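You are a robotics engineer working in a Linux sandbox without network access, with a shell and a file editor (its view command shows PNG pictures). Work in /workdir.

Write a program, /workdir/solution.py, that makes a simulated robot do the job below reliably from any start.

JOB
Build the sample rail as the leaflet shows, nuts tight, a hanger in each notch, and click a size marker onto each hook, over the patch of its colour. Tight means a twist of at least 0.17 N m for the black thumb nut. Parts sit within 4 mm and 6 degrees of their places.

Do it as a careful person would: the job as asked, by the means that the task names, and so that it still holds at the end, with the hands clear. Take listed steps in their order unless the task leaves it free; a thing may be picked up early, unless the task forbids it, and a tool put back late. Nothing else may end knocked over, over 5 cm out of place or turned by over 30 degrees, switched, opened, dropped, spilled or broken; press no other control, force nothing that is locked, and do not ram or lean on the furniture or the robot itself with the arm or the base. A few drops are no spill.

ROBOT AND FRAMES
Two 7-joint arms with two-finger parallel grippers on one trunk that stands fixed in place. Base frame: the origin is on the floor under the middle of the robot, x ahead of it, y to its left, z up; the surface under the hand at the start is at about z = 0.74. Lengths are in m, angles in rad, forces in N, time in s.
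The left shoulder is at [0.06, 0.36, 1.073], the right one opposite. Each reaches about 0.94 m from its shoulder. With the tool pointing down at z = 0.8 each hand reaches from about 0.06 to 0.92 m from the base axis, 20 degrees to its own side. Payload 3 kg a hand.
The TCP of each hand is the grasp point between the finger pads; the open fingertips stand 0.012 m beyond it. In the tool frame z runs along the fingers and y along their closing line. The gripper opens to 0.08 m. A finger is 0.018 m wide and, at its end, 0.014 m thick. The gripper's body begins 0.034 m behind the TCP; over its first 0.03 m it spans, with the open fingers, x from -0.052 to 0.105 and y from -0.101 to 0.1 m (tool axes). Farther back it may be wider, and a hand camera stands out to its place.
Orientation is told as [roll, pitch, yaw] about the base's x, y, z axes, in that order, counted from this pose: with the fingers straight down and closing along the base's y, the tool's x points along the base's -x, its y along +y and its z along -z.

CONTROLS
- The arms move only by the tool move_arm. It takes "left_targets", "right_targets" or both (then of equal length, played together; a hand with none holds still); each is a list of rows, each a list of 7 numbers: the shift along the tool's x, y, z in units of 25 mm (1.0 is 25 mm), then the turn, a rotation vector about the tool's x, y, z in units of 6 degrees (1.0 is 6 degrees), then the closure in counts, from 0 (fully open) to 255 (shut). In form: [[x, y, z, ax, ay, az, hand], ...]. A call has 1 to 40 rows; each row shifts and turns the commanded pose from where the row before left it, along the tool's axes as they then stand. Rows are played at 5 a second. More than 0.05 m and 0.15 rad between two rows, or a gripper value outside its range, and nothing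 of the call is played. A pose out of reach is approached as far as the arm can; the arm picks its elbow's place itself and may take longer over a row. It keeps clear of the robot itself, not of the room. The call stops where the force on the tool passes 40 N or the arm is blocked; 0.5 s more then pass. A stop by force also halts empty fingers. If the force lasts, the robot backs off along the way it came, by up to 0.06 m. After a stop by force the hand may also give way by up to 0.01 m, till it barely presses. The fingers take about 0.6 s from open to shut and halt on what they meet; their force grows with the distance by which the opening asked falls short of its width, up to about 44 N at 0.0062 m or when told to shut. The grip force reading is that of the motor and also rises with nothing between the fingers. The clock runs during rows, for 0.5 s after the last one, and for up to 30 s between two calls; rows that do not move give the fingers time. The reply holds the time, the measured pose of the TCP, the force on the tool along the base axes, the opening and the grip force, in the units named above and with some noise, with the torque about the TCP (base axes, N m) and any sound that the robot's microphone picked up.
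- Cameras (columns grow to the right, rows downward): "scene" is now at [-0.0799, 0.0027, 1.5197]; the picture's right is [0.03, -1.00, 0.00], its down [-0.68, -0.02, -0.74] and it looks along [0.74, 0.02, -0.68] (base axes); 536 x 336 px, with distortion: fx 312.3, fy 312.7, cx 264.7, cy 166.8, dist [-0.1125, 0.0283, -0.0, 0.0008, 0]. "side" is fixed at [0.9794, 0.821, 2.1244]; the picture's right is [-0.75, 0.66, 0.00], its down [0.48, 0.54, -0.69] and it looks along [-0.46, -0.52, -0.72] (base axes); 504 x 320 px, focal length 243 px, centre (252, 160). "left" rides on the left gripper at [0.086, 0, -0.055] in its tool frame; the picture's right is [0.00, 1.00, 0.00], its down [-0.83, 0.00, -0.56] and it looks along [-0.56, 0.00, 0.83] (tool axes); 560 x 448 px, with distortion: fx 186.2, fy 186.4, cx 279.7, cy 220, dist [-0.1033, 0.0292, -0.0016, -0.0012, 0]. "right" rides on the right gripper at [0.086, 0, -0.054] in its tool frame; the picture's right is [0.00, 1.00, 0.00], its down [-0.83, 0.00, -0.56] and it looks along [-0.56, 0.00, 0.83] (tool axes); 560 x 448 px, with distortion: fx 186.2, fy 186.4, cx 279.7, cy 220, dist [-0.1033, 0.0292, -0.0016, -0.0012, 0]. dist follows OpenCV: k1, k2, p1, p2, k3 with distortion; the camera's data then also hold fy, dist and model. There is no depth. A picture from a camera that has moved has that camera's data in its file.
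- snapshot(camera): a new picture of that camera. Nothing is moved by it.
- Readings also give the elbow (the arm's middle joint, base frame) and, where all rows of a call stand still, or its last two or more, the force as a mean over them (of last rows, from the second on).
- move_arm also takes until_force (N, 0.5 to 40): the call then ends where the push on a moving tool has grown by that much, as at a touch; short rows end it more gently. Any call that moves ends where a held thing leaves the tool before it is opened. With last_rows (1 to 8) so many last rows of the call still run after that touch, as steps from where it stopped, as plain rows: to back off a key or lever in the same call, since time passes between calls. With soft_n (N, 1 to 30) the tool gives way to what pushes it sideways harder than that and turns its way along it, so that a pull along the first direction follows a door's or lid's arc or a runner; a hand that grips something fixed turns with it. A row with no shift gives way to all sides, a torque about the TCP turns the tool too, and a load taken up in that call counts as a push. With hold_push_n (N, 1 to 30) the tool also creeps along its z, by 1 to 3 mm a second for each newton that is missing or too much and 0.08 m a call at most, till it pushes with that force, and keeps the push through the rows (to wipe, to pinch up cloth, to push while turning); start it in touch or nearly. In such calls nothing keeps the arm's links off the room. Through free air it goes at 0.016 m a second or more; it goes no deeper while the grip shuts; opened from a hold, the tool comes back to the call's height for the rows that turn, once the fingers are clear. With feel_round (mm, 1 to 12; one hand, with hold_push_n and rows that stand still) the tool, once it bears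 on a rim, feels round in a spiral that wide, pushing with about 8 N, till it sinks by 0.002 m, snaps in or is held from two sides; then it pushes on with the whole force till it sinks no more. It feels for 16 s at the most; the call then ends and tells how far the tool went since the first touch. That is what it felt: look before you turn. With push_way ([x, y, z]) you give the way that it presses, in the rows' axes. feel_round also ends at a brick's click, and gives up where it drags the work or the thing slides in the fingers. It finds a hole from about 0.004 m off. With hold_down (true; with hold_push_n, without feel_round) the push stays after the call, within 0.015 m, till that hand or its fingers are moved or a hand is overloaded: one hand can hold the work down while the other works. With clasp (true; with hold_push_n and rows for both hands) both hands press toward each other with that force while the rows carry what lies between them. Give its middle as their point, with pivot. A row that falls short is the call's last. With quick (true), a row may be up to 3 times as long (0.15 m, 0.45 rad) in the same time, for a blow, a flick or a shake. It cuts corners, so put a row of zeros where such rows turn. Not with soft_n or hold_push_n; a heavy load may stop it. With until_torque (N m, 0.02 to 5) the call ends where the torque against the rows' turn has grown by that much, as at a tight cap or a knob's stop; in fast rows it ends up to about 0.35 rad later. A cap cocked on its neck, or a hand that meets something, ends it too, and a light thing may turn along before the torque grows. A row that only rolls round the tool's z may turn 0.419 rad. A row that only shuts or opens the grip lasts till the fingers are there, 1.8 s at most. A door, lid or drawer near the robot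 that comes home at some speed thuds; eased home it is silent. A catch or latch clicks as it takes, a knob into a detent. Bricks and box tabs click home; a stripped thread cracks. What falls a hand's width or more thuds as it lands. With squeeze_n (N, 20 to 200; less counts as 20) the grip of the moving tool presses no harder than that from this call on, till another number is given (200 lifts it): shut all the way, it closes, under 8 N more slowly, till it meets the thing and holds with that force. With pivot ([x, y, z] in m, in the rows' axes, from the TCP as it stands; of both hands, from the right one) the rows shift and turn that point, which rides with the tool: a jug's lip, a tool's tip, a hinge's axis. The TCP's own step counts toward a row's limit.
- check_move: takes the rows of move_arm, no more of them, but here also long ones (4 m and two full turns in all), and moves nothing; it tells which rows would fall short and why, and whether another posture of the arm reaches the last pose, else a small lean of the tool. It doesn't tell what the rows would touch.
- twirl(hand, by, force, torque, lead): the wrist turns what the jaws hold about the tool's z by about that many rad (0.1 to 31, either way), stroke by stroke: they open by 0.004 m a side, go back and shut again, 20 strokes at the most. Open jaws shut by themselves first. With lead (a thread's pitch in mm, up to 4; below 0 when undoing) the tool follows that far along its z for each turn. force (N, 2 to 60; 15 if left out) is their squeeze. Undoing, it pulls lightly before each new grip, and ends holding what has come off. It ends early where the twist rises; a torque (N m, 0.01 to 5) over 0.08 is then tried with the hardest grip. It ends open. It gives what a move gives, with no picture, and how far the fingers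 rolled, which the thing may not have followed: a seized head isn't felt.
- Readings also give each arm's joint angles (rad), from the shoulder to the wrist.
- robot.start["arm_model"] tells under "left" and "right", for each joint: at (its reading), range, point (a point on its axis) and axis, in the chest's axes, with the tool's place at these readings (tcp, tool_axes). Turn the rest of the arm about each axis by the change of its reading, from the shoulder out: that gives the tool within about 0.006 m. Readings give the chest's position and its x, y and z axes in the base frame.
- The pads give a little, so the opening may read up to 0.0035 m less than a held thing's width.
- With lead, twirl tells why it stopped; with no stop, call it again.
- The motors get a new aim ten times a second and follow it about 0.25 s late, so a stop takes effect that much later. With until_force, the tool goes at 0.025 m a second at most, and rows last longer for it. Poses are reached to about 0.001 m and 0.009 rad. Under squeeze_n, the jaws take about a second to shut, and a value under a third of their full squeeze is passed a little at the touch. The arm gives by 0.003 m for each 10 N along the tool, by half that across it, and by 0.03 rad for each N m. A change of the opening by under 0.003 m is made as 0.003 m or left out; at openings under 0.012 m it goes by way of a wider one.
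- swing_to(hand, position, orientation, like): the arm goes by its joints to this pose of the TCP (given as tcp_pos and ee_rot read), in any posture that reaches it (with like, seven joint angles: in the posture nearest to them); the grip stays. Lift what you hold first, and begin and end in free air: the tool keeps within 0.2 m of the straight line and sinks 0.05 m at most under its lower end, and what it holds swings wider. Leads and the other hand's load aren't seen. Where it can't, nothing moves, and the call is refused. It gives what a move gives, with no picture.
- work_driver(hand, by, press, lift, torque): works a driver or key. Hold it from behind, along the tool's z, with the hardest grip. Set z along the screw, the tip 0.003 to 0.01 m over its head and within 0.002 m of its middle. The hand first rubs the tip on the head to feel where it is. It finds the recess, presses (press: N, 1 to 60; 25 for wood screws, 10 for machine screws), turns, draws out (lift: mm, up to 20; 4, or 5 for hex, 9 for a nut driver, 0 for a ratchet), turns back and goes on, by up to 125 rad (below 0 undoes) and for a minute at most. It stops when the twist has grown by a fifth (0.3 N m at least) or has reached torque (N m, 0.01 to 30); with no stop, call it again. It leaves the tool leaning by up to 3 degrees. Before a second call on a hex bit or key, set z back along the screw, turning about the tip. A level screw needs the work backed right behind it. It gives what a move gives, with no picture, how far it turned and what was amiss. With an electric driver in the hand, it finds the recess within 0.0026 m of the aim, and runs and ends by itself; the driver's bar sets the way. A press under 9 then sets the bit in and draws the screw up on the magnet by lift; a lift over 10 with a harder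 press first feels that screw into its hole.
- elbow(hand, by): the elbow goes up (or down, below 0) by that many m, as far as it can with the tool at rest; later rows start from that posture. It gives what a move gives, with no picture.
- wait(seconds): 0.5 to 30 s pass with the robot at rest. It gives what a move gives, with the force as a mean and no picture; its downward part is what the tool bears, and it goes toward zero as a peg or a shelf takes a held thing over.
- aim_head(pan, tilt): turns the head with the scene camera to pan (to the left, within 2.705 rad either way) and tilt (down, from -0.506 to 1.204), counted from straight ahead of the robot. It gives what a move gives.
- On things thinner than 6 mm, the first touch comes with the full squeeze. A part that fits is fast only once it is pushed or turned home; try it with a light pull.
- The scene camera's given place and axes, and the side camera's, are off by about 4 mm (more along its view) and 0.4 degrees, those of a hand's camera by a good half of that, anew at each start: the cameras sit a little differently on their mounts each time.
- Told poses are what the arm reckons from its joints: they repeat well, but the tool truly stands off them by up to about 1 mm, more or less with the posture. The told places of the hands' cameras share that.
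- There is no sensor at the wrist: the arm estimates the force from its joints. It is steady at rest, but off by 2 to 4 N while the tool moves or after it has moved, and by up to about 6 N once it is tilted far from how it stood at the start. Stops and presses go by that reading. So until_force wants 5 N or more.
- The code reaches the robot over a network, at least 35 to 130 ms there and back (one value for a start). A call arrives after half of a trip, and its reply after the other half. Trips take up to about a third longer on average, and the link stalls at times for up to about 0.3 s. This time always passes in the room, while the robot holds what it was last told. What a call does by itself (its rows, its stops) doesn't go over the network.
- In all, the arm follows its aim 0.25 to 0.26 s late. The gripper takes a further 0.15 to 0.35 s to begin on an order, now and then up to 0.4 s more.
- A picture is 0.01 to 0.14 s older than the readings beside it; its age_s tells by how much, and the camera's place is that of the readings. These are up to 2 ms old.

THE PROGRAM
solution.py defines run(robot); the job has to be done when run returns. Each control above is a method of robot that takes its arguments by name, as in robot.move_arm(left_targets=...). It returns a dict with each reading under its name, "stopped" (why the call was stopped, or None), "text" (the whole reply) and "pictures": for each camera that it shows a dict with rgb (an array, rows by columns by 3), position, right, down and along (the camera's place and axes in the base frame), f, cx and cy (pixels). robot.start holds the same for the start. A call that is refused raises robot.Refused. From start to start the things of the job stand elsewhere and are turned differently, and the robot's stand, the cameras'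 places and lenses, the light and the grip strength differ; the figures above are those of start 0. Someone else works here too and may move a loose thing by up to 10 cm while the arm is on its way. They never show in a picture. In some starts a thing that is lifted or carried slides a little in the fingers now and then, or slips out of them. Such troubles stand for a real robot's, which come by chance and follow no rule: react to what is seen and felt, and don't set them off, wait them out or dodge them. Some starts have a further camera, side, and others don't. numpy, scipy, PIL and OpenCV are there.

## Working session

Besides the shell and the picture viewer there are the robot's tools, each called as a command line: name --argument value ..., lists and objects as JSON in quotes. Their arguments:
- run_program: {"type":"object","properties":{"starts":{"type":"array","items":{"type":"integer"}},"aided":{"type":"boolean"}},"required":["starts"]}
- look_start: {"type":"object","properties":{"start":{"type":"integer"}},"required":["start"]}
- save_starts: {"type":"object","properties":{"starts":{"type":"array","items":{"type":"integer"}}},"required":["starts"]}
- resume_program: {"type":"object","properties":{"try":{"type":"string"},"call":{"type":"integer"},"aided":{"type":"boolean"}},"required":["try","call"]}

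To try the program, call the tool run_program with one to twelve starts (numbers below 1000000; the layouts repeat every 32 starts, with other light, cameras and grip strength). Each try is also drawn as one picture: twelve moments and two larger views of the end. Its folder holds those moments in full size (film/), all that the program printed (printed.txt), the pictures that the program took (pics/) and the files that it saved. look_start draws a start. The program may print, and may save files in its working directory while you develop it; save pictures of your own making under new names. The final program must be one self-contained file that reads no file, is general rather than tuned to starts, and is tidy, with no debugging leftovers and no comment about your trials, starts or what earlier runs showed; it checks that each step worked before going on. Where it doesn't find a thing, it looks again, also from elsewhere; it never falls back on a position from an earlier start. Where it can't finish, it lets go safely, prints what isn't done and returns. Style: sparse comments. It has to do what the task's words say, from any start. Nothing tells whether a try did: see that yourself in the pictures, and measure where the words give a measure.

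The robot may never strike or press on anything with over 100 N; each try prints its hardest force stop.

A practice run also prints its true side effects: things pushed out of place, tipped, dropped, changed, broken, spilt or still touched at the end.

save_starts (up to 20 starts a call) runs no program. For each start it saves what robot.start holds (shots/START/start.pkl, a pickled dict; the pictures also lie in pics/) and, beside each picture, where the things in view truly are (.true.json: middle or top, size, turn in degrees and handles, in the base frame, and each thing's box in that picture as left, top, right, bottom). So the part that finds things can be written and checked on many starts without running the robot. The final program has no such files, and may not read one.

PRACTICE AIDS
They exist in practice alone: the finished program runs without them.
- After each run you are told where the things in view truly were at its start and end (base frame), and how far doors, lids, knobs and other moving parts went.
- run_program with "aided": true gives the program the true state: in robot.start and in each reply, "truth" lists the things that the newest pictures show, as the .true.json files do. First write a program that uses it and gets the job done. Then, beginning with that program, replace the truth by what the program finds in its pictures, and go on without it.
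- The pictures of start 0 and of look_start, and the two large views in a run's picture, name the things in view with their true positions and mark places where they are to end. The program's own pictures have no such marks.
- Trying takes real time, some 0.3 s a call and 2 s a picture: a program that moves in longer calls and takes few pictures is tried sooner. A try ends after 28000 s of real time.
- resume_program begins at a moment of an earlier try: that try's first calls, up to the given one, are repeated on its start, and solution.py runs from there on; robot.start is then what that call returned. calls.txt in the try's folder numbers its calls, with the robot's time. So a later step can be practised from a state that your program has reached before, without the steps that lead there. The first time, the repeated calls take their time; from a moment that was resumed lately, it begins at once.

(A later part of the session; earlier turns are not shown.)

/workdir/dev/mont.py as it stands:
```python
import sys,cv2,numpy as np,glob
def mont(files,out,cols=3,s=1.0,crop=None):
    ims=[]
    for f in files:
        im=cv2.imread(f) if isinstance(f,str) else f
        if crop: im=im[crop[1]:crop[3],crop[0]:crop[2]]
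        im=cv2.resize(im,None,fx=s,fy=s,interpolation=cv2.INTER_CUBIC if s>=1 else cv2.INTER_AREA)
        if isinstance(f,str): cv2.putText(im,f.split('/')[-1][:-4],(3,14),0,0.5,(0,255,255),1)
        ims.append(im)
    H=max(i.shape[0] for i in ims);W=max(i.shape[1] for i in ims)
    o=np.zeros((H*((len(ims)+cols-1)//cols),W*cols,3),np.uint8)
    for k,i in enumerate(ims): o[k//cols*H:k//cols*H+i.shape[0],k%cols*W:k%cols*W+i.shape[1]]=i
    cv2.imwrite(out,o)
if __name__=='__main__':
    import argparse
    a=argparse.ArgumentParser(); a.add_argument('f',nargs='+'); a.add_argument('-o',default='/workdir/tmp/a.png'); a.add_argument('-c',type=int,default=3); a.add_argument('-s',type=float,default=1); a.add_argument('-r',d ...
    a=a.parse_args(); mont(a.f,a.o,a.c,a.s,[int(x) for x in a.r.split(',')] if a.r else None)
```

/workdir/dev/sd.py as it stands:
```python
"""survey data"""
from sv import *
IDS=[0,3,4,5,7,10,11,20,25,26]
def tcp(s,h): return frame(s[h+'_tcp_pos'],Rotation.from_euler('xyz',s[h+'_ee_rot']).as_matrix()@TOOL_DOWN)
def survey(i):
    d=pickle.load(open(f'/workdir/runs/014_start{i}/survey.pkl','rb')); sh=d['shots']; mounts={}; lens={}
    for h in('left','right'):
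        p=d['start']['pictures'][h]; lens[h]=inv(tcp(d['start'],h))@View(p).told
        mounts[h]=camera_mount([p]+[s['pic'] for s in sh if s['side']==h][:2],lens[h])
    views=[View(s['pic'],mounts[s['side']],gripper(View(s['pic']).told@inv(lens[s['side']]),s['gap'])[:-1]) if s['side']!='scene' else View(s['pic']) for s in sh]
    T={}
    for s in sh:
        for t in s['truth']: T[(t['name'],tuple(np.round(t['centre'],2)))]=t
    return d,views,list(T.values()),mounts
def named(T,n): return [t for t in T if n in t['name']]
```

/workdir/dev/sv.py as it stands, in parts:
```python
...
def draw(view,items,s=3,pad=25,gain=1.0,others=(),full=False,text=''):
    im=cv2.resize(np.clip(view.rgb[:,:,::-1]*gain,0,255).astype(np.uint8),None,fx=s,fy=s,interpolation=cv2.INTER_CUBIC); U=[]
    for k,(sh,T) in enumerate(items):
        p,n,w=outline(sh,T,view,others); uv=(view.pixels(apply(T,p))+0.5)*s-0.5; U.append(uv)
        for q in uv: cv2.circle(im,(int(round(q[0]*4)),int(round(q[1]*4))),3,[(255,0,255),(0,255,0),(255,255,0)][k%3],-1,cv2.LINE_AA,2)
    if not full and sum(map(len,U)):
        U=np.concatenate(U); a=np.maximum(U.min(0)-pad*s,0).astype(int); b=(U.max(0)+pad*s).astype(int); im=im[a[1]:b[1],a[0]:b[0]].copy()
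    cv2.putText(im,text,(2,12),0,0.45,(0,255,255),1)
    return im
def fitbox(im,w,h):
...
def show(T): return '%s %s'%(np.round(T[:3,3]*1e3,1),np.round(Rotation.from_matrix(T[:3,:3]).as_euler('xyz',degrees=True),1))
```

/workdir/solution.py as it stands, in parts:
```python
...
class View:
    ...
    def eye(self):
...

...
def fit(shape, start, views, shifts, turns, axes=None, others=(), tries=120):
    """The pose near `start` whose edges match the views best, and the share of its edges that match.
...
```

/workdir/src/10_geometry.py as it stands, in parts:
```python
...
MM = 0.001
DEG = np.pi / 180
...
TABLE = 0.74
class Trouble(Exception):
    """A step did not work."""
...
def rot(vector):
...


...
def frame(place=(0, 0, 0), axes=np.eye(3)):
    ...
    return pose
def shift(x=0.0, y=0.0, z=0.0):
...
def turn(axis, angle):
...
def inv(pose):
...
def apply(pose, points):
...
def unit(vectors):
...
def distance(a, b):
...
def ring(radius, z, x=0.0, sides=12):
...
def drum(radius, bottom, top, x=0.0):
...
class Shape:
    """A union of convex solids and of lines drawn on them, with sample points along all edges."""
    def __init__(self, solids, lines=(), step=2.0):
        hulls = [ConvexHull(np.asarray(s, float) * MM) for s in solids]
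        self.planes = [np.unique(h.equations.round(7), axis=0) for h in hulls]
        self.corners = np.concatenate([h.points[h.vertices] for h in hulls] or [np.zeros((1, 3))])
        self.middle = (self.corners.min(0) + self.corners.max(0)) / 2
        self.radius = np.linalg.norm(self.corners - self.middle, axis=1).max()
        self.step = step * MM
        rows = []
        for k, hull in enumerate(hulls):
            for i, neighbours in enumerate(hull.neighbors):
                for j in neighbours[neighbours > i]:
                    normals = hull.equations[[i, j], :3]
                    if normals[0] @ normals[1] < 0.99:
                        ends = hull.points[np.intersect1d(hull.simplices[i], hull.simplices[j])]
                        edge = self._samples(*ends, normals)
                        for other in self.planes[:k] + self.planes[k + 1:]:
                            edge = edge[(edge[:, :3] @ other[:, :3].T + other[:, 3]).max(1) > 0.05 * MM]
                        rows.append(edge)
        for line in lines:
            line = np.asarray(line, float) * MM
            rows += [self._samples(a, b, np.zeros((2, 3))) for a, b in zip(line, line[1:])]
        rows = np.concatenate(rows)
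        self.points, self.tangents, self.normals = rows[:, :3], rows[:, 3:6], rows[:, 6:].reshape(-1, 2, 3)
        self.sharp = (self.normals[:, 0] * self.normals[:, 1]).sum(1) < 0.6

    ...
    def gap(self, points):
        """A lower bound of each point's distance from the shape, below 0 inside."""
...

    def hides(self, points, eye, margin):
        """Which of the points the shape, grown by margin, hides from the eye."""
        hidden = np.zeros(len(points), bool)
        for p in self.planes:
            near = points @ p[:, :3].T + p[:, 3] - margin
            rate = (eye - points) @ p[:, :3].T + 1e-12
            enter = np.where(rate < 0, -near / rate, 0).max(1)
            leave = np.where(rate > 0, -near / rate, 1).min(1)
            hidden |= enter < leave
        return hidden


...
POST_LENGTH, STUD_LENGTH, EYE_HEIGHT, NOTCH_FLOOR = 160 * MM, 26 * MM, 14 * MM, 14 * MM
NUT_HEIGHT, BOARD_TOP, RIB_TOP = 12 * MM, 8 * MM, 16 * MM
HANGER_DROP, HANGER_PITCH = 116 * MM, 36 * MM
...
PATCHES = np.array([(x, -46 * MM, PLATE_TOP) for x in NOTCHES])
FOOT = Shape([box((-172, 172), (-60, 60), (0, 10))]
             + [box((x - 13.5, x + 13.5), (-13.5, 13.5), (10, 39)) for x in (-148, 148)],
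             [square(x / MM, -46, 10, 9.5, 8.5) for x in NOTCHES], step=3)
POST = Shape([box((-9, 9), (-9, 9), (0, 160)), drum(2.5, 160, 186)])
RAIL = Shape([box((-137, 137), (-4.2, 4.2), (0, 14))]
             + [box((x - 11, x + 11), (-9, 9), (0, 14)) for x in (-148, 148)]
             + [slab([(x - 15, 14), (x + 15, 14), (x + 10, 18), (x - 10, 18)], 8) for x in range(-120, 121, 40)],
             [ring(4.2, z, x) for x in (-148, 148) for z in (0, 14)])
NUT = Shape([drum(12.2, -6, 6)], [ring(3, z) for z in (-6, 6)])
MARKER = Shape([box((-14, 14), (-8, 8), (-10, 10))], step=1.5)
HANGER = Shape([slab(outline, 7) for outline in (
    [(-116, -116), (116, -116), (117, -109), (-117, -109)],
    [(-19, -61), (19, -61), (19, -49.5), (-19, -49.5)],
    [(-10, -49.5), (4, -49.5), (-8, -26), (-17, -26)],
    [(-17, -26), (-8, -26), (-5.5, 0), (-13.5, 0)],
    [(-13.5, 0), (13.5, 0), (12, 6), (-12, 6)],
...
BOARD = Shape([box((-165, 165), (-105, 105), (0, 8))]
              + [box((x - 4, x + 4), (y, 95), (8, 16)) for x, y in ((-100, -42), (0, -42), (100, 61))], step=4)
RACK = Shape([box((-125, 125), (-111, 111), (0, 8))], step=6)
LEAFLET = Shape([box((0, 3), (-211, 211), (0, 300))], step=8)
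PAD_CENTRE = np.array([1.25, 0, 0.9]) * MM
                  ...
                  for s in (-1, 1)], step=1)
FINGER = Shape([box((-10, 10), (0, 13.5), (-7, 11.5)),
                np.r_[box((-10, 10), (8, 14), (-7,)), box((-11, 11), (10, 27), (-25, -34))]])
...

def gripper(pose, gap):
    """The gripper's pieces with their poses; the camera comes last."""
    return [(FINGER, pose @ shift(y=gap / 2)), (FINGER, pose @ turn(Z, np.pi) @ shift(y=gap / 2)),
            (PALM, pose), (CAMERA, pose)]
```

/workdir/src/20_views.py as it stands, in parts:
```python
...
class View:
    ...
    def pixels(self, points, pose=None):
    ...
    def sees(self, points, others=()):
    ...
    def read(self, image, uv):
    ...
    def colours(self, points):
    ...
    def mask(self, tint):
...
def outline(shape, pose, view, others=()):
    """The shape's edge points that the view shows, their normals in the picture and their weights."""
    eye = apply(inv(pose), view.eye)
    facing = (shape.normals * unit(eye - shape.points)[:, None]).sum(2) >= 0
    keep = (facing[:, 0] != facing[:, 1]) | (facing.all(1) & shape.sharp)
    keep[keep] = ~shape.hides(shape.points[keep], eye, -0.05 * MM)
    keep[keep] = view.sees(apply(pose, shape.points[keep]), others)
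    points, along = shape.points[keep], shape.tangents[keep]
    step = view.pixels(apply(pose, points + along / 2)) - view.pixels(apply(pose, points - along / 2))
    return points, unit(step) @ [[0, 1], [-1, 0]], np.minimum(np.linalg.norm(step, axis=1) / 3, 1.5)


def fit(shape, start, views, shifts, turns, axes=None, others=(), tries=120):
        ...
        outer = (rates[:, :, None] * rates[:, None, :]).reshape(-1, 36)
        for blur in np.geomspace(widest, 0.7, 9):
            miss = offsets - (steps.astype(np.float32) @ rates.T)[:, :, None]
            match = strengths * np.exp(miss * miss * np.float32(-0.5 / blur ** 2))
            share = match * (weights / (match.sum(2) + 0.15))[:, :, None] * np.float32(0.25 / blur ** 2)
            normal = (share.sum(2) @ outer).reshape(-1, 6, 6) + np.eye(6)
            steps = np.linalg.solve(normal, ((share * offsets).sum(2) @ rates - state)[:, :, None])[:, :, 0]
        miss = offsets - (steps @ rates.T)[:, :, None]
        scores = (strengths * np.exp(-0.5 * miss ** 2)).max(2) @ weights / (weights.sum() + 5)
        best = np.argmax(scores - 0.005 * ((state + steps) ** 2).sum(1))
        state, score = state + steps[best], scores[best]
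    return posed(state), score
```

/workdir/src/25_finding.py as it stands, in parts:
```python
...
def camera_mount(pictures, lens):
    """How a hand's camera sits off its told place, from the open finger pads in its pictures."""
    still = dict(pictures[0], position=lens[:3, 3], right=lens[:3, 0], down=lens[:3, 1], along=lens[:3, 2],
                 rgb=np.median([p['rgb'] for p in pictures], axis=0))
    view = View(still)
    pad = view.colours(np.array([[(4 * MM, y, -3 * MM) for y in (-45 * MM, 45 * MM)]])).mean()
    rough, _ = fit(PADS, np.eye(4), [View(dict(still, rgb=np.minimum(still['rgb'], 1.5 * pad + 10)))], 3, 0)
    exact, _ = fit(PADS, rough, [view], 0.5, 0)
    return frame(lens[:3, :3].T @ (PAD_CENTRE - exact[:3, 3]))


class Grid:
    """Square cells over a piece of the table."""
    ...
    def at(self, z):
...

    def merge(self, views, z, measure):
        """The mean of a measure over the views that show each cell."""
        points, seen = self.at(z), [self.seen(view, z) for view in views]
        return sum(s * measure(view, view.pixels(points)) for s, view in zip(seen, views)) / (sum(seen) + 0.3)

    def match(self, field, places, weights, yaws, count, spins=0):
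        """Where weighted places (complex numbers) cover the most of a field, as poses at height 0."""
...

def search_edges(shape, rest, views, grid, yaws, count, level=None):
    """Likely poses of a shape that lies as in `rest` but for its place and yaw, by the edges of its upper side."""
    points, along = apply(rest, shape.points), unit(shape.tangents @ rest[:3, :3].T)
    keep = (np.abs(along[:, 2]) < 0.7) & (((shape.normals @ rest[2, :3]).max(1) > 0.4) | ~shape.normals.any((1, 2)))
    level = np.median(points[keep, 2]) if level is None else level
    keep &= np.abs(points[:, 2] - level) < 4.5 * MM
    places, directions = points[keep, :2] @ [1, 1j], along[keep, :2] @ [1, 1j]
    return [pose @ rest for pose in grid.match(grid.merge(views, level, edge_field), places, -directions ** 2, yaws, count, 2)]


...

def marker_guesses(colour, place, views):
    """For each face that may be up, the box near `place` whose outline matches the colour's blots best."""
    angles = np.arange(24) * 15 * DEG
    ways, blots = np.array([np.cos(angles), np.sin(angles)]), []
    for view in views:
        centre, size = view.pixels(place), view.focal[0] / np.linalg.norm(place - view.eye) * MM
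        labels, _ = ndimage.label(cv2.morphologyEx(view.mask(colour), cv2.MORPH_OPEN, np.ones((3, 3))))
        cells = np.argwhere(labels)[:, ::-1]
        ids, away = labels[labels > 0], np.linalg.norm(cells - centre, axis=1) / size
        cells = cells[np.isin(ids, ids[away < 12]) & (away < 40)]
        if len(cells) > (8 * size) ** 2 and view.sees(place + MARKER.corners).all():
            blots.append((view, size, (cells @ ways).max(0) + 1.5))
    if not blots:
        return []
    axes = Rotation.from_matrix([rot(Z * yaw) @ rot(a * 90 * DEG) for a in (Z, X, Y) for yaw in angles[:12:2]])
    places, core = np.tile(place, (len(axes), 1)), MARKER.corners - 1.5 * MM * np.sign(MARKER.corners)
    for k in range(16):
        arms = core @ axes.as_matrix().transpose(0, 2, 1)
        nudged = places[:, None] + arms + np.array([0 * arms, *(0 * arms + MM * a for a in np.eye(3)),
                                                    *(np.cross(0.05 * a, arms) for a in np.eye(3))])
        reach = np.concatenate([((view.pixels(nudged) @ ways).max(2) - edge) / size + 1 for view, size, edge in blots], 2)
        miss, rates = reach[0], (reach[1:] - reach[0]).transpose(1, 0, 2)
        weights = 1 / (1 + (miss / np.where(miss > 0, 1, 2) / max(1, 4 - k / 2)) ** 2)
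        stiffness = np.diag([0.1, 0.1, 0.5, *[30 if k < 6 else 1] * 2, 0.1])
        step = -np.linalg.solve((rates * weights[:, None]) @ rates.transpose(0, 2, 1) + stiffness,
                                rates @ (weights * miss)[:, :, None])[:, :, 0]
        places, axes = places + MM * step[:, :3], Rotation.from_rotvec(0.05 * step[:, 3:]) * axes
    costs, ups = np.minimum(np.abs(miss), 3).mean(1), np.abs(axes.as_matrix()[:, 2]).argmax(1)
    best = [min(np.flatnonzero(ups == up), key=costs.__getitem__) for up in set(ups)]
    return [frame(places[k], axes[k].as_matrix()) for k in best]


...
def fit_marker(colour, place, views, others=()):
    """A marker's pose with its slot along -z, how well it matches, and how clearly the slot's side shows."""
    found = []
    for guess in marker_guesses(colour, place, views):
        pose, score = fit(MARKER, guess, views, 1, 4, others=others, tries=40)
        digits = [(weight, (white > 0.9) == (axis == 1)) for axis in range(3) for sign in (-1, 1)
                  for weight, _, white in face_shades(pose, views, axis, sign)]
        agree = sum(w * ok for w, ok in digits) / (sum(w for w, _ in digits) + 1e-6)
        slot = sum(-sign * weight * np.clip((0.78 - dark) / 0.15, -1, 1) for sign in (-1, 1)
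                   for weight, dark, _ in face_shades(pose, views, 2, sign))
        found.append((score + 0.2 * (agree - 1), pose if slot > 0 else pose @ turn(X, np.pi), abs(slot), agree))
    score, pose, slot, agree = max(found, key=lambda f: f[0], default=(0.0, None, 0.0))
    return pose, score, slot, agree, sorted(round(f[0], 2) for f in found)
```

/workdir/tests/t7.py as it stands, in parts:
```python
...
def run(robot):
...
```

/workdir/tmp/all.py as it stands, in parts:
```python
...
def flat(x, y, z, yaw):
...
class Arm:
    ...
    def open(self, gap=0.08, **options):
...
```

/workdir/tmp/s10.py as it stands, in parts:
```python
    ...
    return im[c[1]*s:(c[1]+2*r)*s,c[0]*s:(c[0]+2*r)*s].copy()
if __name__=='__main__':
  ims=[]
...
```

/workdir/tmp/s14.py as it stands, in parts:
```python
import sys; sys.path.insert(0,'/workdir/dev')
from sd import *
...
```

```bash
cd /workdir
python - <<'E'
p='/workdir/src/10_geometry.py'; s=open(p).read()
a=s.index('PAD_CENTRE'); b=s.index('FINGER =')
s=s[:a]+'''PADS = Shape([], [[(9.9, s * 43, 7.8), (9.9, s * 49, 7.8), (9.9, s * 49, -5.7), (-8.1, s * 49, -5.7), (-8.1, s * 41, -5.7)]
                  for s in (-1, 1)], step=1)
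'''+s[b:]
open(p,'w').write(s)
p='/workdir/src/25_finding.py'; s=open(p).read()
s=s.replace("frame(lens[:3, :3].T @ (PAD_CENTRE - exact[:3, 3]))","frame(-lens[:3, :3].T @ exact[:3, 3])")
open(p,'w').write(s)
E
python tmp/s2.py | head -1
grep -h -o -i "\['[^]]*\]" runs/*/printed.txt | sed 's/[-0-9.]\+/N/g' | sort | uniq -c | sort -rn | head -20 | cut -c1-420; grep -h -i "reach" runs/*/printed.txt | cut -c1-400 | head -5; grep -h -A1 "^twirl" runs/012_start25/printed.txt | cut -c1-500
```

```text
[-0.294   0.0465 -0.0127] [1.4903 1.4683 2.7449] [ 85.9  -0.4 -55.6] [-34.2  -0.1  90. ]
     30 ['stops so far: N, the hardest at N N']
      4 ['fingers rolled: N', 'strokes: N']
      3 ['stops so far: N, the hardest at N N', 'stopped in row N (left hand): the force on the tool passed its limit at N N (the readings are from after the stop); the commanded pose is now the measured one']
      3 ['left hand out of reach, approached as far as the arm can: row N (row N: the arm is stretched; short by N m and N rad)']
      2 ['centre']
      1 ['stops so far: N, the hardest at N N', "stopped in row N (right hand): the force on the tool changed by as much as was asked; the commanded pose now lies on the row's line, as far along as the tool got"]
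      1 ['stopped', 'text', 'time', 'left_tcp_pos', 'left_ee_rot', 'left_ft_force', 'left_wrist_torque', 'left_finger_gap', 'left_gripper_force', 'left_joint angles', 'left_elbow', 'right_tcp_pos', 'right_ee_rot', 'right_ft_force', 'right_wrist_torque', 'right_finger_gap', 'right_gripper_force', 'right_joint angles', 'right_elbow', "left joints allow a turn about the tool's z of", 'chest position', 'chest axes', 'hea
      1 ['stopped', 'text', 'time', 'left_tcp_pos', 'left_ee_rot', 'left_ft_force', 'left_mean force', 'left_wrist_torque', 'left_finger_gap', 'left_gripper_force', 'left_joint angles', 'left_elbow', 'right_tcp_pos', 'right_ee_rot', 'right_ft_force', 'right_mean force', 'right_wrist_torque', 'right_finger_gap', 'right_gripper_force', 'right_joint angles', 'right_elbow', "right joints allow a turn about the tool's z o
      1 ['stopped', 'text', 'taken', 'truth', 'pictures']
      1 ['stopped in row N (left hand): the held thing left the tool; the commanded pose is now the measured one']
      1 ['right hand out of reach, approached as far as the arm can: row N (row N: the arm would meet the other arm; short by N m and N rad)']
      1 ['heard: snap']
      1 ['Nlink', 'solutionNpy', 'printedNtxt']
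right hand out of reach, approached as far as the arm can: row 11 (row 11: the arm is stretched; short by 0.004 m and 0.0 rad)
right hand out of reach, approached as far as the arm can: row 1 (row 1: the arm is stretched; short by 0.034 m and 0.052 rad)
right hand out of reach, approached as far as the arm can: row 1 (row 1: the arm is stretched; short by 0.036 m and 0.035 rad)
right hand out of reach, approached as far as the arm can: row 4 (row 4: the arm is stretched; short by 0.012 m and 0.017 rad)
right [0.66, 0.16, 0.82] [0.6623, 0.1372, 0.8187] [-0.005, -0.002, -0.124] [0.422, 1.164, 0.499, 0.97, -0.517, 1.115, 1.004] ['right hand out of reach, approached as far as the arm can: row 13 (row 13: the arm would meet the other arm; short by 0.023 m and 0.122 rad)']
twirl 277.0 [0.6392, -0.1087, 0.9401] e [ 0.7 -0.1 -0.1] [  -10   -15 -1050] F [-0.6, -1.5, -1.3] [0.19, -0.11, 0.1] g 0.0371 0.0 ['fingers rolled: 14.504', 'strokes: 8']
{'stopped': None, 'time': 277.0, 'fingers rolled': 14.504, 'strokes': 8}
```

```bash
cd /workdir && python - <<'E'
p='src/10_geometry.py'; s=open(p).read()
s=s.replace('''        self.middle = (self.corners.min(0) + self.corners.max(0)) / 2
        self.radius = np.linalg.norm(self.corners - self.middle, axis=1).max()
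        self.step = step * MM
''','''        self.middle, self.half = (self.corners.min(0) + self.corners.max(0)) / 2, np.ptp(self.corners, axis=0) / 2
        self.radius = np.linalg.norm(self.half)
        self.step = step * MM
''')
s=s.replace('''    def hides(self, points, eye, margin):
        """Which of the points the shape, grown by margin, hides from the eye."""
        hidden = np.zeros(len(points), bool)
        for p in self.planes:
''','''    def least_gap(self, points, enough):
        near = (np.abs(points - self.middle) < self.half + enough).all(1)
        return self.gap(points[near]).min(initial=enough) if near.any() else enough

    def hides(self, points, eye, margin):
        """Which of the points the shape, grown by margin, hides from the eye."""
        hidden = np.zeros(len(points), bool)
        if np.linalg.norm(np.cross(unit(points - eye), self.middle - eye), axis=1).min(initial=9) > self.radius + margin:
            return hidden
        for p in self.planes:
''')
s=s.replace('''def gripper(pose, gap):''','''WRIST = Shape([drum(70, -70, 70)], step=15)


def gripper(pose, gap):''').replace('''step=4)


WRIST''','''step=4)
WRIST''')
s+='''

def resting(shape, attitude, level):
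    """The shape's pose with its middle over the origin and its underside `level` above the table."""
    pose = attitude @ frame(-shape.middle)
    return shift(z=TABLE + level - apply(pose, shape.corners)[:, 2].min()) @ pose


def turned_about(point, rotation, pose):
    return frame(point, rotation) @ frame(-point) @ pose
'''
open(p,'w').write(s)

p='src/25_finding.py'; s=open(p).read()
s=s.replace('''    def merge(self, views, z, measure):
        """The mean of a measure over the views that show each cell."""
        points, seen = self.at(z), [self.seen(view, z) for view in views]
''','''    def merge(self, views, z, measure, others=()):
        """The mean of a measure over the views that show each cell."""
        points, seen = self.at(z), [self.seen(view, z, others) for view in views]
''')
a=s.index('def search_edges('); b=s.index('def marker_guesses(')
s=s[:a]+'''def dark_field(view, uv):
    return np.log(110 / (view.read(view.rgb, uv).max(2) + 10))


def tint_field(tint):
    return lambda view, uv: view.read(view.mask(tint), uv)


def search_edges(shape, rest, views, grid, yaws, count, others=(), level=None):
    """Likely poses of a shape that lies as in `rest` but for its place and yaw, by the edges of its upper side."""
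    points, along = apply(rest, shape.points), unit(shape.tangents @ rest[:3, :3].T)
    keep = (np.abs(along[:, 2]) < 0.7) & (((shape.normals @ rest[2, :3]).max(1) > 0.4) | ~shape.normals.any((1, 2)))
    level = np.median(points[keep, 2]) if level is None else level
    keep &= np.abs(points[:, 2] - level) < 4.5 * MM
    places, directions = points[keep, :2] @ [1, 1j], along[keep, :2] @ [1, 1j]
    field = grid.merge(views, level, edge_field, others)
    return [pose @ rest for pose in grid.match(field, places, -directions ** 2, np.asarray(yaws) * DEG, count, 2)]


def search_patch(field, grid, half, rim, yaws, count):
    """Likely poses of a rectangle within which a field is high, and low on a rim around it."""
    places = Grid(-np.add(half, rim), np.add(half, rim), grid.cell).xy.reshape(-1, 2) + grid.cell / 2
    inside = (np.abs(places) < half).all(1)
    return grid.match(field, places @ [1, 1j], inside / inside.sum() - ~inside / (~inside).sum(), np.asarray(yaws) * DEG, count)


def best_fit(shape, starts, views, shifts, turns, others=()):
    return max((fit(shape, start, views, shifts, turns, others=others, tries=40) for start in starts),
               key=lambda found: found[1], default=(None, 0.0))


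'''+s[b:]
s=s.replace("for a in (Z, X, Y) for yaw in angles[:12:2]])","for a in (Z, X, Y) for yaw in angles[:12]])")
s=s.replace('''    best = [min(np.flatnonzero(ups == up), key=costs.__getitem__) for up in set(ups)]
    return [frame(places[k], axes[k].as_matrix()) for k in best]
''','''    guesses = []
    for k in np.argsort(costs):
        if all(np.abs(np.diag(axes[k].as_matrix().T @ g[:3, :3])).min() < 0.97 for g in guesses):
            guesses.append(frame(places[k], axes[k].as_matrix()))
    return guesses[:5]
''').replace('''    costs, ups = np.minimum(np.abs(miss), 3).mean(1), np.abs(axes.as_matrix()[:, 2]).argmax(1)
''','''    costs = np.minimum(np.abs(miss), 3).mean(1)
''').replace('"""For each face that may be up, the box near `place` whose outline matches the colour\'s blots best."""','"""Poses near `place` in which a marker\'s outline matches the blots of its colour."""')
s=s.replace('''abs(slot), agree))
    score, pose, slot, agree = max(found, key=lambda f: f[0], default=(0.0, None, 0.0))
    return pose, score, slot, agree, sorted(round(f[0], 2) for f in found)
''','''abs(slot)))
    score, pose, slot = max(found, key=lambda f: f[0], default=(0.0, None, 0.0))
    return pose, score, slot
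''')
open(p,'w').write(s)
E
cat > src/40_scene.py <<'E'


# ---------------------------------------------------------------- the scene

LEVELS = (RIB_TOP, 0.0, BOARD_TOP)
LYING = turn(Y, 90 * DEG)
ON_SIDE = turn(X, 90 * DEG)
FIT_NEEDED = 0.42


class Thing:
    def __init__(self, name, shape, pose, built=False):
        self.name, self.shape, self.pose, self.built = name, shape, pose, built

    @property
    def centre(self):
        return apply(self.pose, self.shape.middle)


class Scene:
    """What is known to be on the table."""

    def __init__(self):
        self.things, self.front, self.patches = [], None, None
        self.grid = Grid((0.45, -0.72), (1.1, 0.72), 3 * MM)

    def loose(self, name):
        return [t for t in self.things if t.name == name and not t.built]

    def built(self, name):
        return [t for t in self.things if t.name == name and t.built]

    def the(self, name):
        for thing in self.things:
            if thing.name == name:
                return thing
        raise Trouble(f'the {name} is not to be seen')

    def others(self, *skip):
        return [(t.shape, t.pose) for t in self.things if t not in skip]

    def clearance(self, pieces, *skip, enough=25 * MM):
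        """How far these (shape, pose) pieces keep from the table and from all things but `skip`."""
        least = min(enough, min(apply(pose, shape.corners)[:, 2].min() for shape, pose in pieces) - TABLE)
        for (shape, pose), (other, place) in itertools.product(pieces, self.others(*skip)):
            between = inv(place) @ pose
            if (np.abs(apply(between, shape.middle) - other.middle)
                    < other.half + np.abs(between[:3, :3]) @ shape.half + least).all():
                least = min(other.least_gap(apply(between, shape.points), least),
                            shape.least_gap(apply(inv(between), other.points), least))
        return least

    def note(self, name, shape, pose, score, needed=FIT_NEEDED):
        """Adds a thing if its fit is good and its place is not taken."""
        if score > needed and self.clearance([(shape, shift(z=6 * MM) @ pose)]) > -3 * MM:
            self.things.append(Thing(name, shape, pose))
            return True
        return False

    def update(self, views, overview):
        """Finds all things anew but those that are built, which stay with the foot."""
        known = {t.name: t.pose for t in self.things}
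        built, self.things = [t for t in self.things if t.built], []
        self.find_fixtures(views, overview, known)
        moved = self.the('foot').pose @ inv(known.get('foot', np.eye(4)))
        for thing in built:
            thing.pose = moved @ thing.pose
        self.things += built
        self.find_hangers(views)
        for _ in range(2 - len(self.built('post'))):
            self.find_bar('post', POST, [LYING], views)
        if not self.built('rail'):
            self.find_bar('rail', RAIL, [np.eye(4), ON_SIDE, ON_SIDE @ ON_SIDE], views)
        for colour in COLOURS:
            if not self.built(colour):
                self.find_marker(colour, views)
        self.find_nuts(views)

    def find_fixtures(self, views, overview, known):
        on_table, grid = shift(z=TABLE), self.grid

        def find(name, shape, starts, shifts=(4, 4, 0), turns=(0, 0, 1.5), seen=views):
            pose, score = best_fit(shape, starts + ([known[name]] if name in known else []), seen, shifts, turns)
            if name in known and (score < 0.3 or distance(pose, known[name]) < 6 * MM):
                pose, score = known[name], 1.0
            self.note(name, shape, pose, score, 0.3)

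        find('foot', FOOT, search_edges(FOOT, on_table, views, grid, range(0, 360, 2), 3))
        foot = self.the('foot').pose
        behind = Grid((foot[0, 3] + 0.06, -0.5), (1.3, 0.5), grid.cell)
        find('leaflet', LEAFLET, search_edges(LEAFLET, on_table @ turn(Y, 29 * DEG), [overview, *views], behind,
                                              range(-20, 21, 2), 6, level=TABLE), (4, 25, 0), (0, 1, 1.5), [overview, *views])
        find('board', BOARD, search_edges(BOARD, on_table, views, grid, range(-44, 45, 2), 3, self.others()))
        wood = grid.merge(views, TABLE + BOARD_TOP, tint_field('wood'))
        wood *= BOARD.gap(apply(inv(self.the('board').pose), grid.at(TABLE))) > 10 * MM
        find('rack', RACK, [on_table @ pose for pose in search_patch(ndimage.grey_closing(wood, 10), grid, RACK.half[:2],
                                                                   20 * MM, range(-44, 45, 2), 3)], (5, 5, 0), (0, 0, 2))
        if self.front is None:
            self.find_front(views)
        if self.patches is None:
            places = apply(foot, PATCHES)
            votes = [[sum(v.read(v.mask(c), v.pixels(p[None, None]))[0, 0] for v in views) for c in COLOURS] for p in places]
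            self.patches = [COLOURS[k] for k in linear_sum_assignment(votes, maximize=True)[1]]

    def find_front(self, views):
        """The table's front edge. It lies before whatever stands on the table."""
        self.front = min(apply(t.pose, t.shape.corners)[:, 0].min() for t in self.things if t.name != 'foot')
        grid = Grid((self.front - 0.2, -0.72), (self.front - 6 * MM, 0.72), self.grid.cell)
        edge, score = best_fit(EDGE, search_edges(EDGE, shift(z=TABLE), views, grid, [0], 3), views, (3, 0, 0), (0, 0, 0.5))
        if score > FIT_NEEDED:
            self.front = apply(edge, EDGE.points)[:, 0].max()

    def find_hangers(self, views):
        rack = self.the('rack').pose
        slots = [rack @ shift(0, k * HANGER_PITCH, BOARD_TOP + HANGER_DROP) for k in np.arange(6) - 2.5]
        found = [fit_hanger(slot, views) for slot in slots]
        for pose, score in sorted(found, key=lambda f: -f[1])[:6 - len(self.built('hanger'))]:
            if score > 0.3:
                self.things.append(Thing('hanger', HANGER, pose))

    def find_bar(self, name, shape, attitudes, views):
        found = []
        for attitude, level in itertools.product(attitudes, LEVELS):
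            starts = search_edges(shape, resting(shape, attitude, level), views, self.grid, range(0, 180, 2), 2, self.others())
            starts += [turned_about(apply(s, shape.middle) + s[:3, 2] * (shape is POST) * -STUD_LENGTH / 2, rot(Z * np.pi), s)
                       for s in starts]
            found.append(best_fit(shape, starts, views, 2, (0.5, 0.5, 1.5), self.others()))
            if found[-1][1] > 0.6 and self.note(name, shape, *found[-1]):
                return
        any(self.note(name, shape, *f) for f in sorted(found, key=lambda f: -f[1]))

    def find_marker(self, colour, views):
        field = self.grid.merge(views, TABLE + 18 * MM, tint_field(colour), self.others())
        field *= np.linalg.norm(self.grid.xy - apply(self.the('foot').pose, PATCHES[self.patches.index(colour)])[:2], axis=2) > 0.025
        for spot in search_patch(field * (self.grid.xy[..., 0] < 1.0), self.grid, (9 * MM, 9 * MM), 30 * MM, [0], 3):
            place = spot[:3, 3] + Z * (TABLE + 16 * MM)
            if self.note(colour, MARKER, *fit_marker(colour, place, nearest(views, place))[:2], 0.25):
                return

    def find_nuts(self, views):
        field = self.grid.merge(views, TABLE + 16 * MM, dark_field, self.others())
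        spots = search_patch(field * (self.grid.xy[..., 0] < 1.0), self.grid, (9 * MM, 9 * MM), 12 * MM, [0], 8)
        found = [fit_nut(spot[:3, 3] + Z * (TABLE + 12 * MM), views, self.others()) for spot in spots]
        for pose, score in sorted(found, key=lambda f: -f[1]):
            if len(self.built('nut') + self.loose('nut')) < 2:
                self.note('nut', NUT, pose, score, 0.3)
E
cat >> src/25_finding.py <<'E'


def nearest(views, place):
    return sorted((v for v in views if v.sees(place[None])[0]), key=lambda v: np.linalg.norm(v.eye - place))[:3]


def fit_nut(place, views, others=()):
    """A nut near `place`, level or leaning; what isn't black gets no score."""
    views = nearest(views, place)
    starts = [frame(place, rot(a * 18 * DEG)) for a in (0 * X, X, -X, Y, -Y)]
    pose, score = best_fit(NUT, starts, views, 3, (5, 5, 0), others)
    top = apply(pose, ring(8, 6) * MM)[None]
    return pose, score * all(np.median(v.colours(top).max(2)) < 0.75 * np.median(v.rgb) for v in views)


def fit_hanger(pose, views, others=()):
    """A hanger that stands on its bar near `pose`, upright or leaning."""
    bar = pose @ shift(z=-HANGER_DROP)
    return fit(HANGER, pose, views, (3, 1.5, 0.5), (5, 0, 1), bar, others)
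E
sed -i 's/^LEAFLET = \(.*\)/LEAFLET = \1\nEDGE = Shape([], [[(0, -400, 0), (0, 400, 0)]], step=6)/' src/10_geometry.py
cat > tmp/s15.py <<'E'
import sys; sys.path.insert(0,'/workdir/dev')
from sd import *
KEY=dict(rail='notched',hanger='small')
def report(S,T):
    out=[]
    for t in S.things:
        c=named(T,KEY.get(t.name,t.name)); e=min((np.round((t.centre-q['centre'])*1e3).astype(int).tolist() for q in c),key=np.linalg.norm) if c else None
        if e is None and t.name in('rack','board','leaflet','blue','green'): continue
        if e is None or max(map(abs,e))>4: out.append((t.name,e))
    n=[t.name for t in S.things]
    return len(n),out,[k for k,c in dict(foot=1,leaflet=1,board=1,rack=1,hanger=6,post=2,rail=1,nut=2,**dict.fromkeys(COLOURS,1)).items() if n.count(k)!=c]
if __name__=='__main__':
  for i in IDS[:int(sys.argv[1])]:
    d,views,T,m=survey(i); t0=time.time(); S=Scene(); S.update(views[1:5],views[0])
    print(i,round(time.time()-t0,1),round(S.front,3),S.patches==list(COLOURS),*report(S,T),[round(t.pose[2,1]/DEG) for t in S.loose('hanger')])
E
python tmp/s15.py 10
```

```text
0 20.0 0.546 True 21 [('rail', [209, 158, 0])] [] [0, 0, 0, 0, 0, 0]
3 19.9 0.598 True 21 [('rail', [156, 195, -10])] [] [0, 0, 0, 0, 0, 0]
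4 10.7 0.547 True 20 [] ['nut'] [0, 1, 1, 1, 0, 0]
5 10.6 0.596 True 21 [] [] [1, 1, 1, 1, 1, 1]
7 19.5 0.549 True 21 [('hanger', [-2, -5, 0]), ('rail', [201, 223, -9])] [] [0, 0, 0, 0, 5, 0]
10 20.2 0.546 True 21 [('rail', [-4, 28, -9]), ('orange', [0, 4, 6]), ('nut', [1, 1, -5])] [] [0, 0, 0, 0, 0, -1]
11 20.4 0.546 True 20 [('rail', [-7, 30, -10])] ['orange'] [0, 0, 0, 0, 0, 0]
20 18.3 0.547 True 21 [('rail', [-149, 280, -9])] [] [1, 0, 0, 0, 1, 1]
25 18.8 0.547 True 21 [('rail', [183, 253, -10])] [] [1, 0, 0, 4, 1, 1]
26 19.6 0.547 True 21 [('rail', [161, 269, -3])] [] [0, 0, 0, 0, 0, 0]
```

```bash
cd /workdir && python - <<'E'
p='src/20_views.py'; s=open(p).read()
s=s.replace('''    """The shape's edge points that the view shows, their normals in the picture and their weights."""''','''    """The shape's edge points in a view, their normals in the picture, their weights, and which are not hidden."""''')
s=s.replace('''    keep[keep] = view.sees(apply(pose, shape.points[keep]), others)
''','''    keep[keep] = view.sees(apply(pose, shape.points[keep]))
''')
s=s.replace('''    return points, unit(step) @ [[0, 1], [-1, 0]], np.minimum(np.linalg.norm(step, axis=1) / 3, 1.5)
''','''    weights = np.minimum(np.linalg.norm(step, axis=1) / 3, 1.5)
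    return points, unit(step) @ [[0, 1], [-1, 0]], weights, view.sees(apply(pose, points), others)
''')
s=s.replace('''        found = []
        for view in views:
            points, normals, weights = outline(shape, poses[0], view, others)
            stride = 1 + len(points) // 400 if scatter else 1
            points, normals, weights = points[::stride], normals[::stride], weights[::stride] * stride
''','''        found, total = [], 5
        for view in views:
            points, normals, weights, free = outline(shape, poses[0], view, others)
            total += weights @ np.where(free, 1, 0.3)
            stride = 1 + free.sum() // 400 if scatter else 1
            points, normals, weights = points[free][::stride], normals[free][::stride], weights[free][::stride] * stride
''')
s=s.replace("@ weights / (weights.sum() + 5)","@ weights / total")
open(p,'w').write(s)
p='dev/sv.py'; s=open(p).read()
s=s.replace("p,n,w=outline(sh,T,view,others);","p,n,w,fr=outline(sh,T,view,others); p=p[fr];")
open(p,'w').write(s)
E
python tmp/s15.py 10; cat > tmp/p1.py <<'E'
import sys; sys.path.insert(0,'/workdir/dev')
from sd import *
import cProfile,pstats
d,views,T,m=survey(5); S=Scene(); cProfile.run('S.update(views[1:5],views[0])','tmp/prof'); pstats.Stats('tmp/prof').sort_stats('cumtime').print_stats(22)
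E
python tmp/p1.py | grep -v '^$' | cut -c1-120 | tail -22
```

```text
0 21.0 0.546 True 21 [('rail', [209, 158, 0])] [] [0, 0, 0, 0, 0, 0]
3 20.6 0.598 True 21 [('rail', [156, 195, -10])] [] [0, 0, 0, 0, 0, 0]
4 11.1 0.547 True 20 [] ['nut'] [0, 1, 1, 1, 0, 0]
5 10.9 0.596 True 21 [] [] [1, 1, 1, 1, 1, 1]
7 19.9 0.549 True 21 [('hanger', [-2, -5, 0]), ('rail', [201, 223, -9])] [] [0, 0, 0, 0, 5, 0]
10 20.4 0.546 True 21 [('rail', [-4, 28, -9]), ('orange', [0, 4, 6])] [] [0, 0, 0, 0, 0, -1]
11 20.7 0.546 True 20 [('rail', [-7, 30, -10])] ['orange'] [0, 0, 0, 0, 0, 0]
20 19.2 0.547 True 21 [('rail', [-149, 280, -9])] [] [1, 0, 0, 0, 1, 1]
25 20.1 0.547 True 21 [('rail', [183, 253, -10])] [] [1, 0, 0, 4, 1, 1]
26 20.8 0.547 True 21 [('rail', [161, 269, -3])] [] [0, 0, 0, 0, 0, 0]
        1    0.000    0.000   12.244   12.244 {built-in method builtins.exec}
        1    0.000    0.000   12.244   12.244 <string>:1(<module>)
        1    0.000    0.000   12.244   12.244 /workdir/tmp/all.py:727(update)
      106    0.874    0.008    7.386    0.070 /workdir/tmp/all.py:313(fit)
      429    0.001    0.000    4.776    0.011 {built-in method builtins.max}
       16    0.000    0.000    4.750    0.297 /workdir/tmp/all.py:444(best_fit)
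       86    0.001    0.000    4.750    0.055 /workdir/tmp/all.py:445(<genexpr>)
     3046    0.185    0.000    4.512    0.001 /workdir/tmp/all.py:266(sees)
    19451    1.165    0.000    4.169    0.000 /workdir/tmp/all.py:152(hides)
   149378    3.902    0.000    3.902    0.000 {method 'reduce' of 'numpy.ufunc' objects}
        6    0.005    0.001    3.246    0.541 /workdir/tmp/all.py:799(find_marker)
     1300    0.097    0.000    3.174    0.002 /workdir/tmp/all.py:300(outline)
        3    0.003    0.001    3.074    1.025 /workdir/tmp/all.py:788(find_bar)
        1    0.000    0.000    2.755    2.755 /workdir/tmp/all.py:746(find_fixtures)
        7    0.003    0.000    2.452    0.350 /workdir/tmp/all.py:426(search_edges)
       15    0.004    0.000    2.443    0.163 /workdir/tmp/all.py:394(merge)
       61    0.001    0.000    2.053    0.034 /workdir/tmp/all.py:384(seen)
        1    0.000    0.000    1.944    1.944 /workdir/tmp/all.py:807(find_nuts)
        6    0.002    0.000    1.840    0.307 /workdir/tmp/all.py:503(fit_marker)
       15    0.073    0.005    1.825    0.122 /workdir/tmp/all.py:399(match)
        8    0.000    0.000    1.687    0.211 /workdir/tmp/all.py:522(fit_nut)
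    16044    0.009    0.000    1.531    0.000 {method 'sum' of 'numpy.ndarray' objects}
```

```bash
cd /workdir && cat > tmp/s16.py <<'E'
import sys; sys.path.insert(0,'/workdir/dev')
from s15 import *
ims=[]
for i in (3,0):
    d,views,T,m=survey(i); S=Scene(); vs=views[1:5]; S.find_fixtures(vs,views[0],{}); S.find_hangers(vs)
    for _ in range(2): S.find_bar('post',POST,[LYING],vs)
    t=named(T,'notched')[0]; R=flat(*t['centre'],t['yaw']*DEG)@turn(X,t['tilt']*DEG)@frame(-RAIL.middle); print(t)
    for o in ((),S.others()): P,sc=fit(RAIL,R,vs,2,(.5,.5,1.5),others=o); print(show(P),sc,S.clearance([(RAIL,shift(z=0.006)@P)]),show(S.the('board').pose))
    A=turn(X,t['tilt']*DEG)
    print([show(p) for p in search_edges(RAIL,resting(RAIL,A,RIB_TOP*(i==3)),vs,S.grid,range(0,180,2),3,S.others())])
    for v in vs[1:]: ims.append(draw(v,[(RAIL,P),(BOARD,S.the('board').pose)],2,10,1.3))
mont([fitbox(i,560,500) for i in ims],'tmp/a.png',3)
E
python tmp/s16.py
```

```text
{'name': 'notched rail', 'centre': [0.836, -0.199, 0.765], 'size': [0.318, 0.018, 0.018], 'yaw': 0.0, 'tilt': 0, 'foot_top_z': [0.756, 0.774]}
[ 836.5 -199.5  757.4] [-0.4 -0.2 -0.1] 0.615398224768547 0.0067591377987776015 [ 804.7 -280.7  740. ] [ 0.   0.  -0.1]
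[ 836.5 -199.5  757.4] [-0.4 -0.2 -0.1] 0.6150662030212645 0.00676528382374926 [ 804.7 -280.7  740. ] [ 0.   0.  -0.1]
['[969.  75. 756.] [ 0.  0. 90.]', '[771. 396. 756.] [0. 0. 0.]', '[ 837. -201.  756.] [0. 0. 0.]']
{'name': 'notched rail', 'centre': [0.731, -0.137, 0.749], 'size': [0.318, 0.018, 0.018], 'yaw': -1.0, 'tilt': 90, 'foot_top_z': [0.74, 0.758]}
[ 730.7 -128.6  747. ] [89.7  0.2 -0.9] 0.5057045563722806 0.003456392246670159 [ 753.7 -279.5  740. ] [0.  0.  0.2]
[ 730.7 -128.6  747. ] [89.7  0.2 -0.9] 0.5057045563722806 0.003456392246670159 [ 753.7 -279.5  740. ] [0.  0.  0.2]
['[930.  21. 749.] [90.  0. 90.]', '[930.  60. 749.] [90.  0. 90.]', '[ 732. -144.  749.] [90.  0.  0.]']
```

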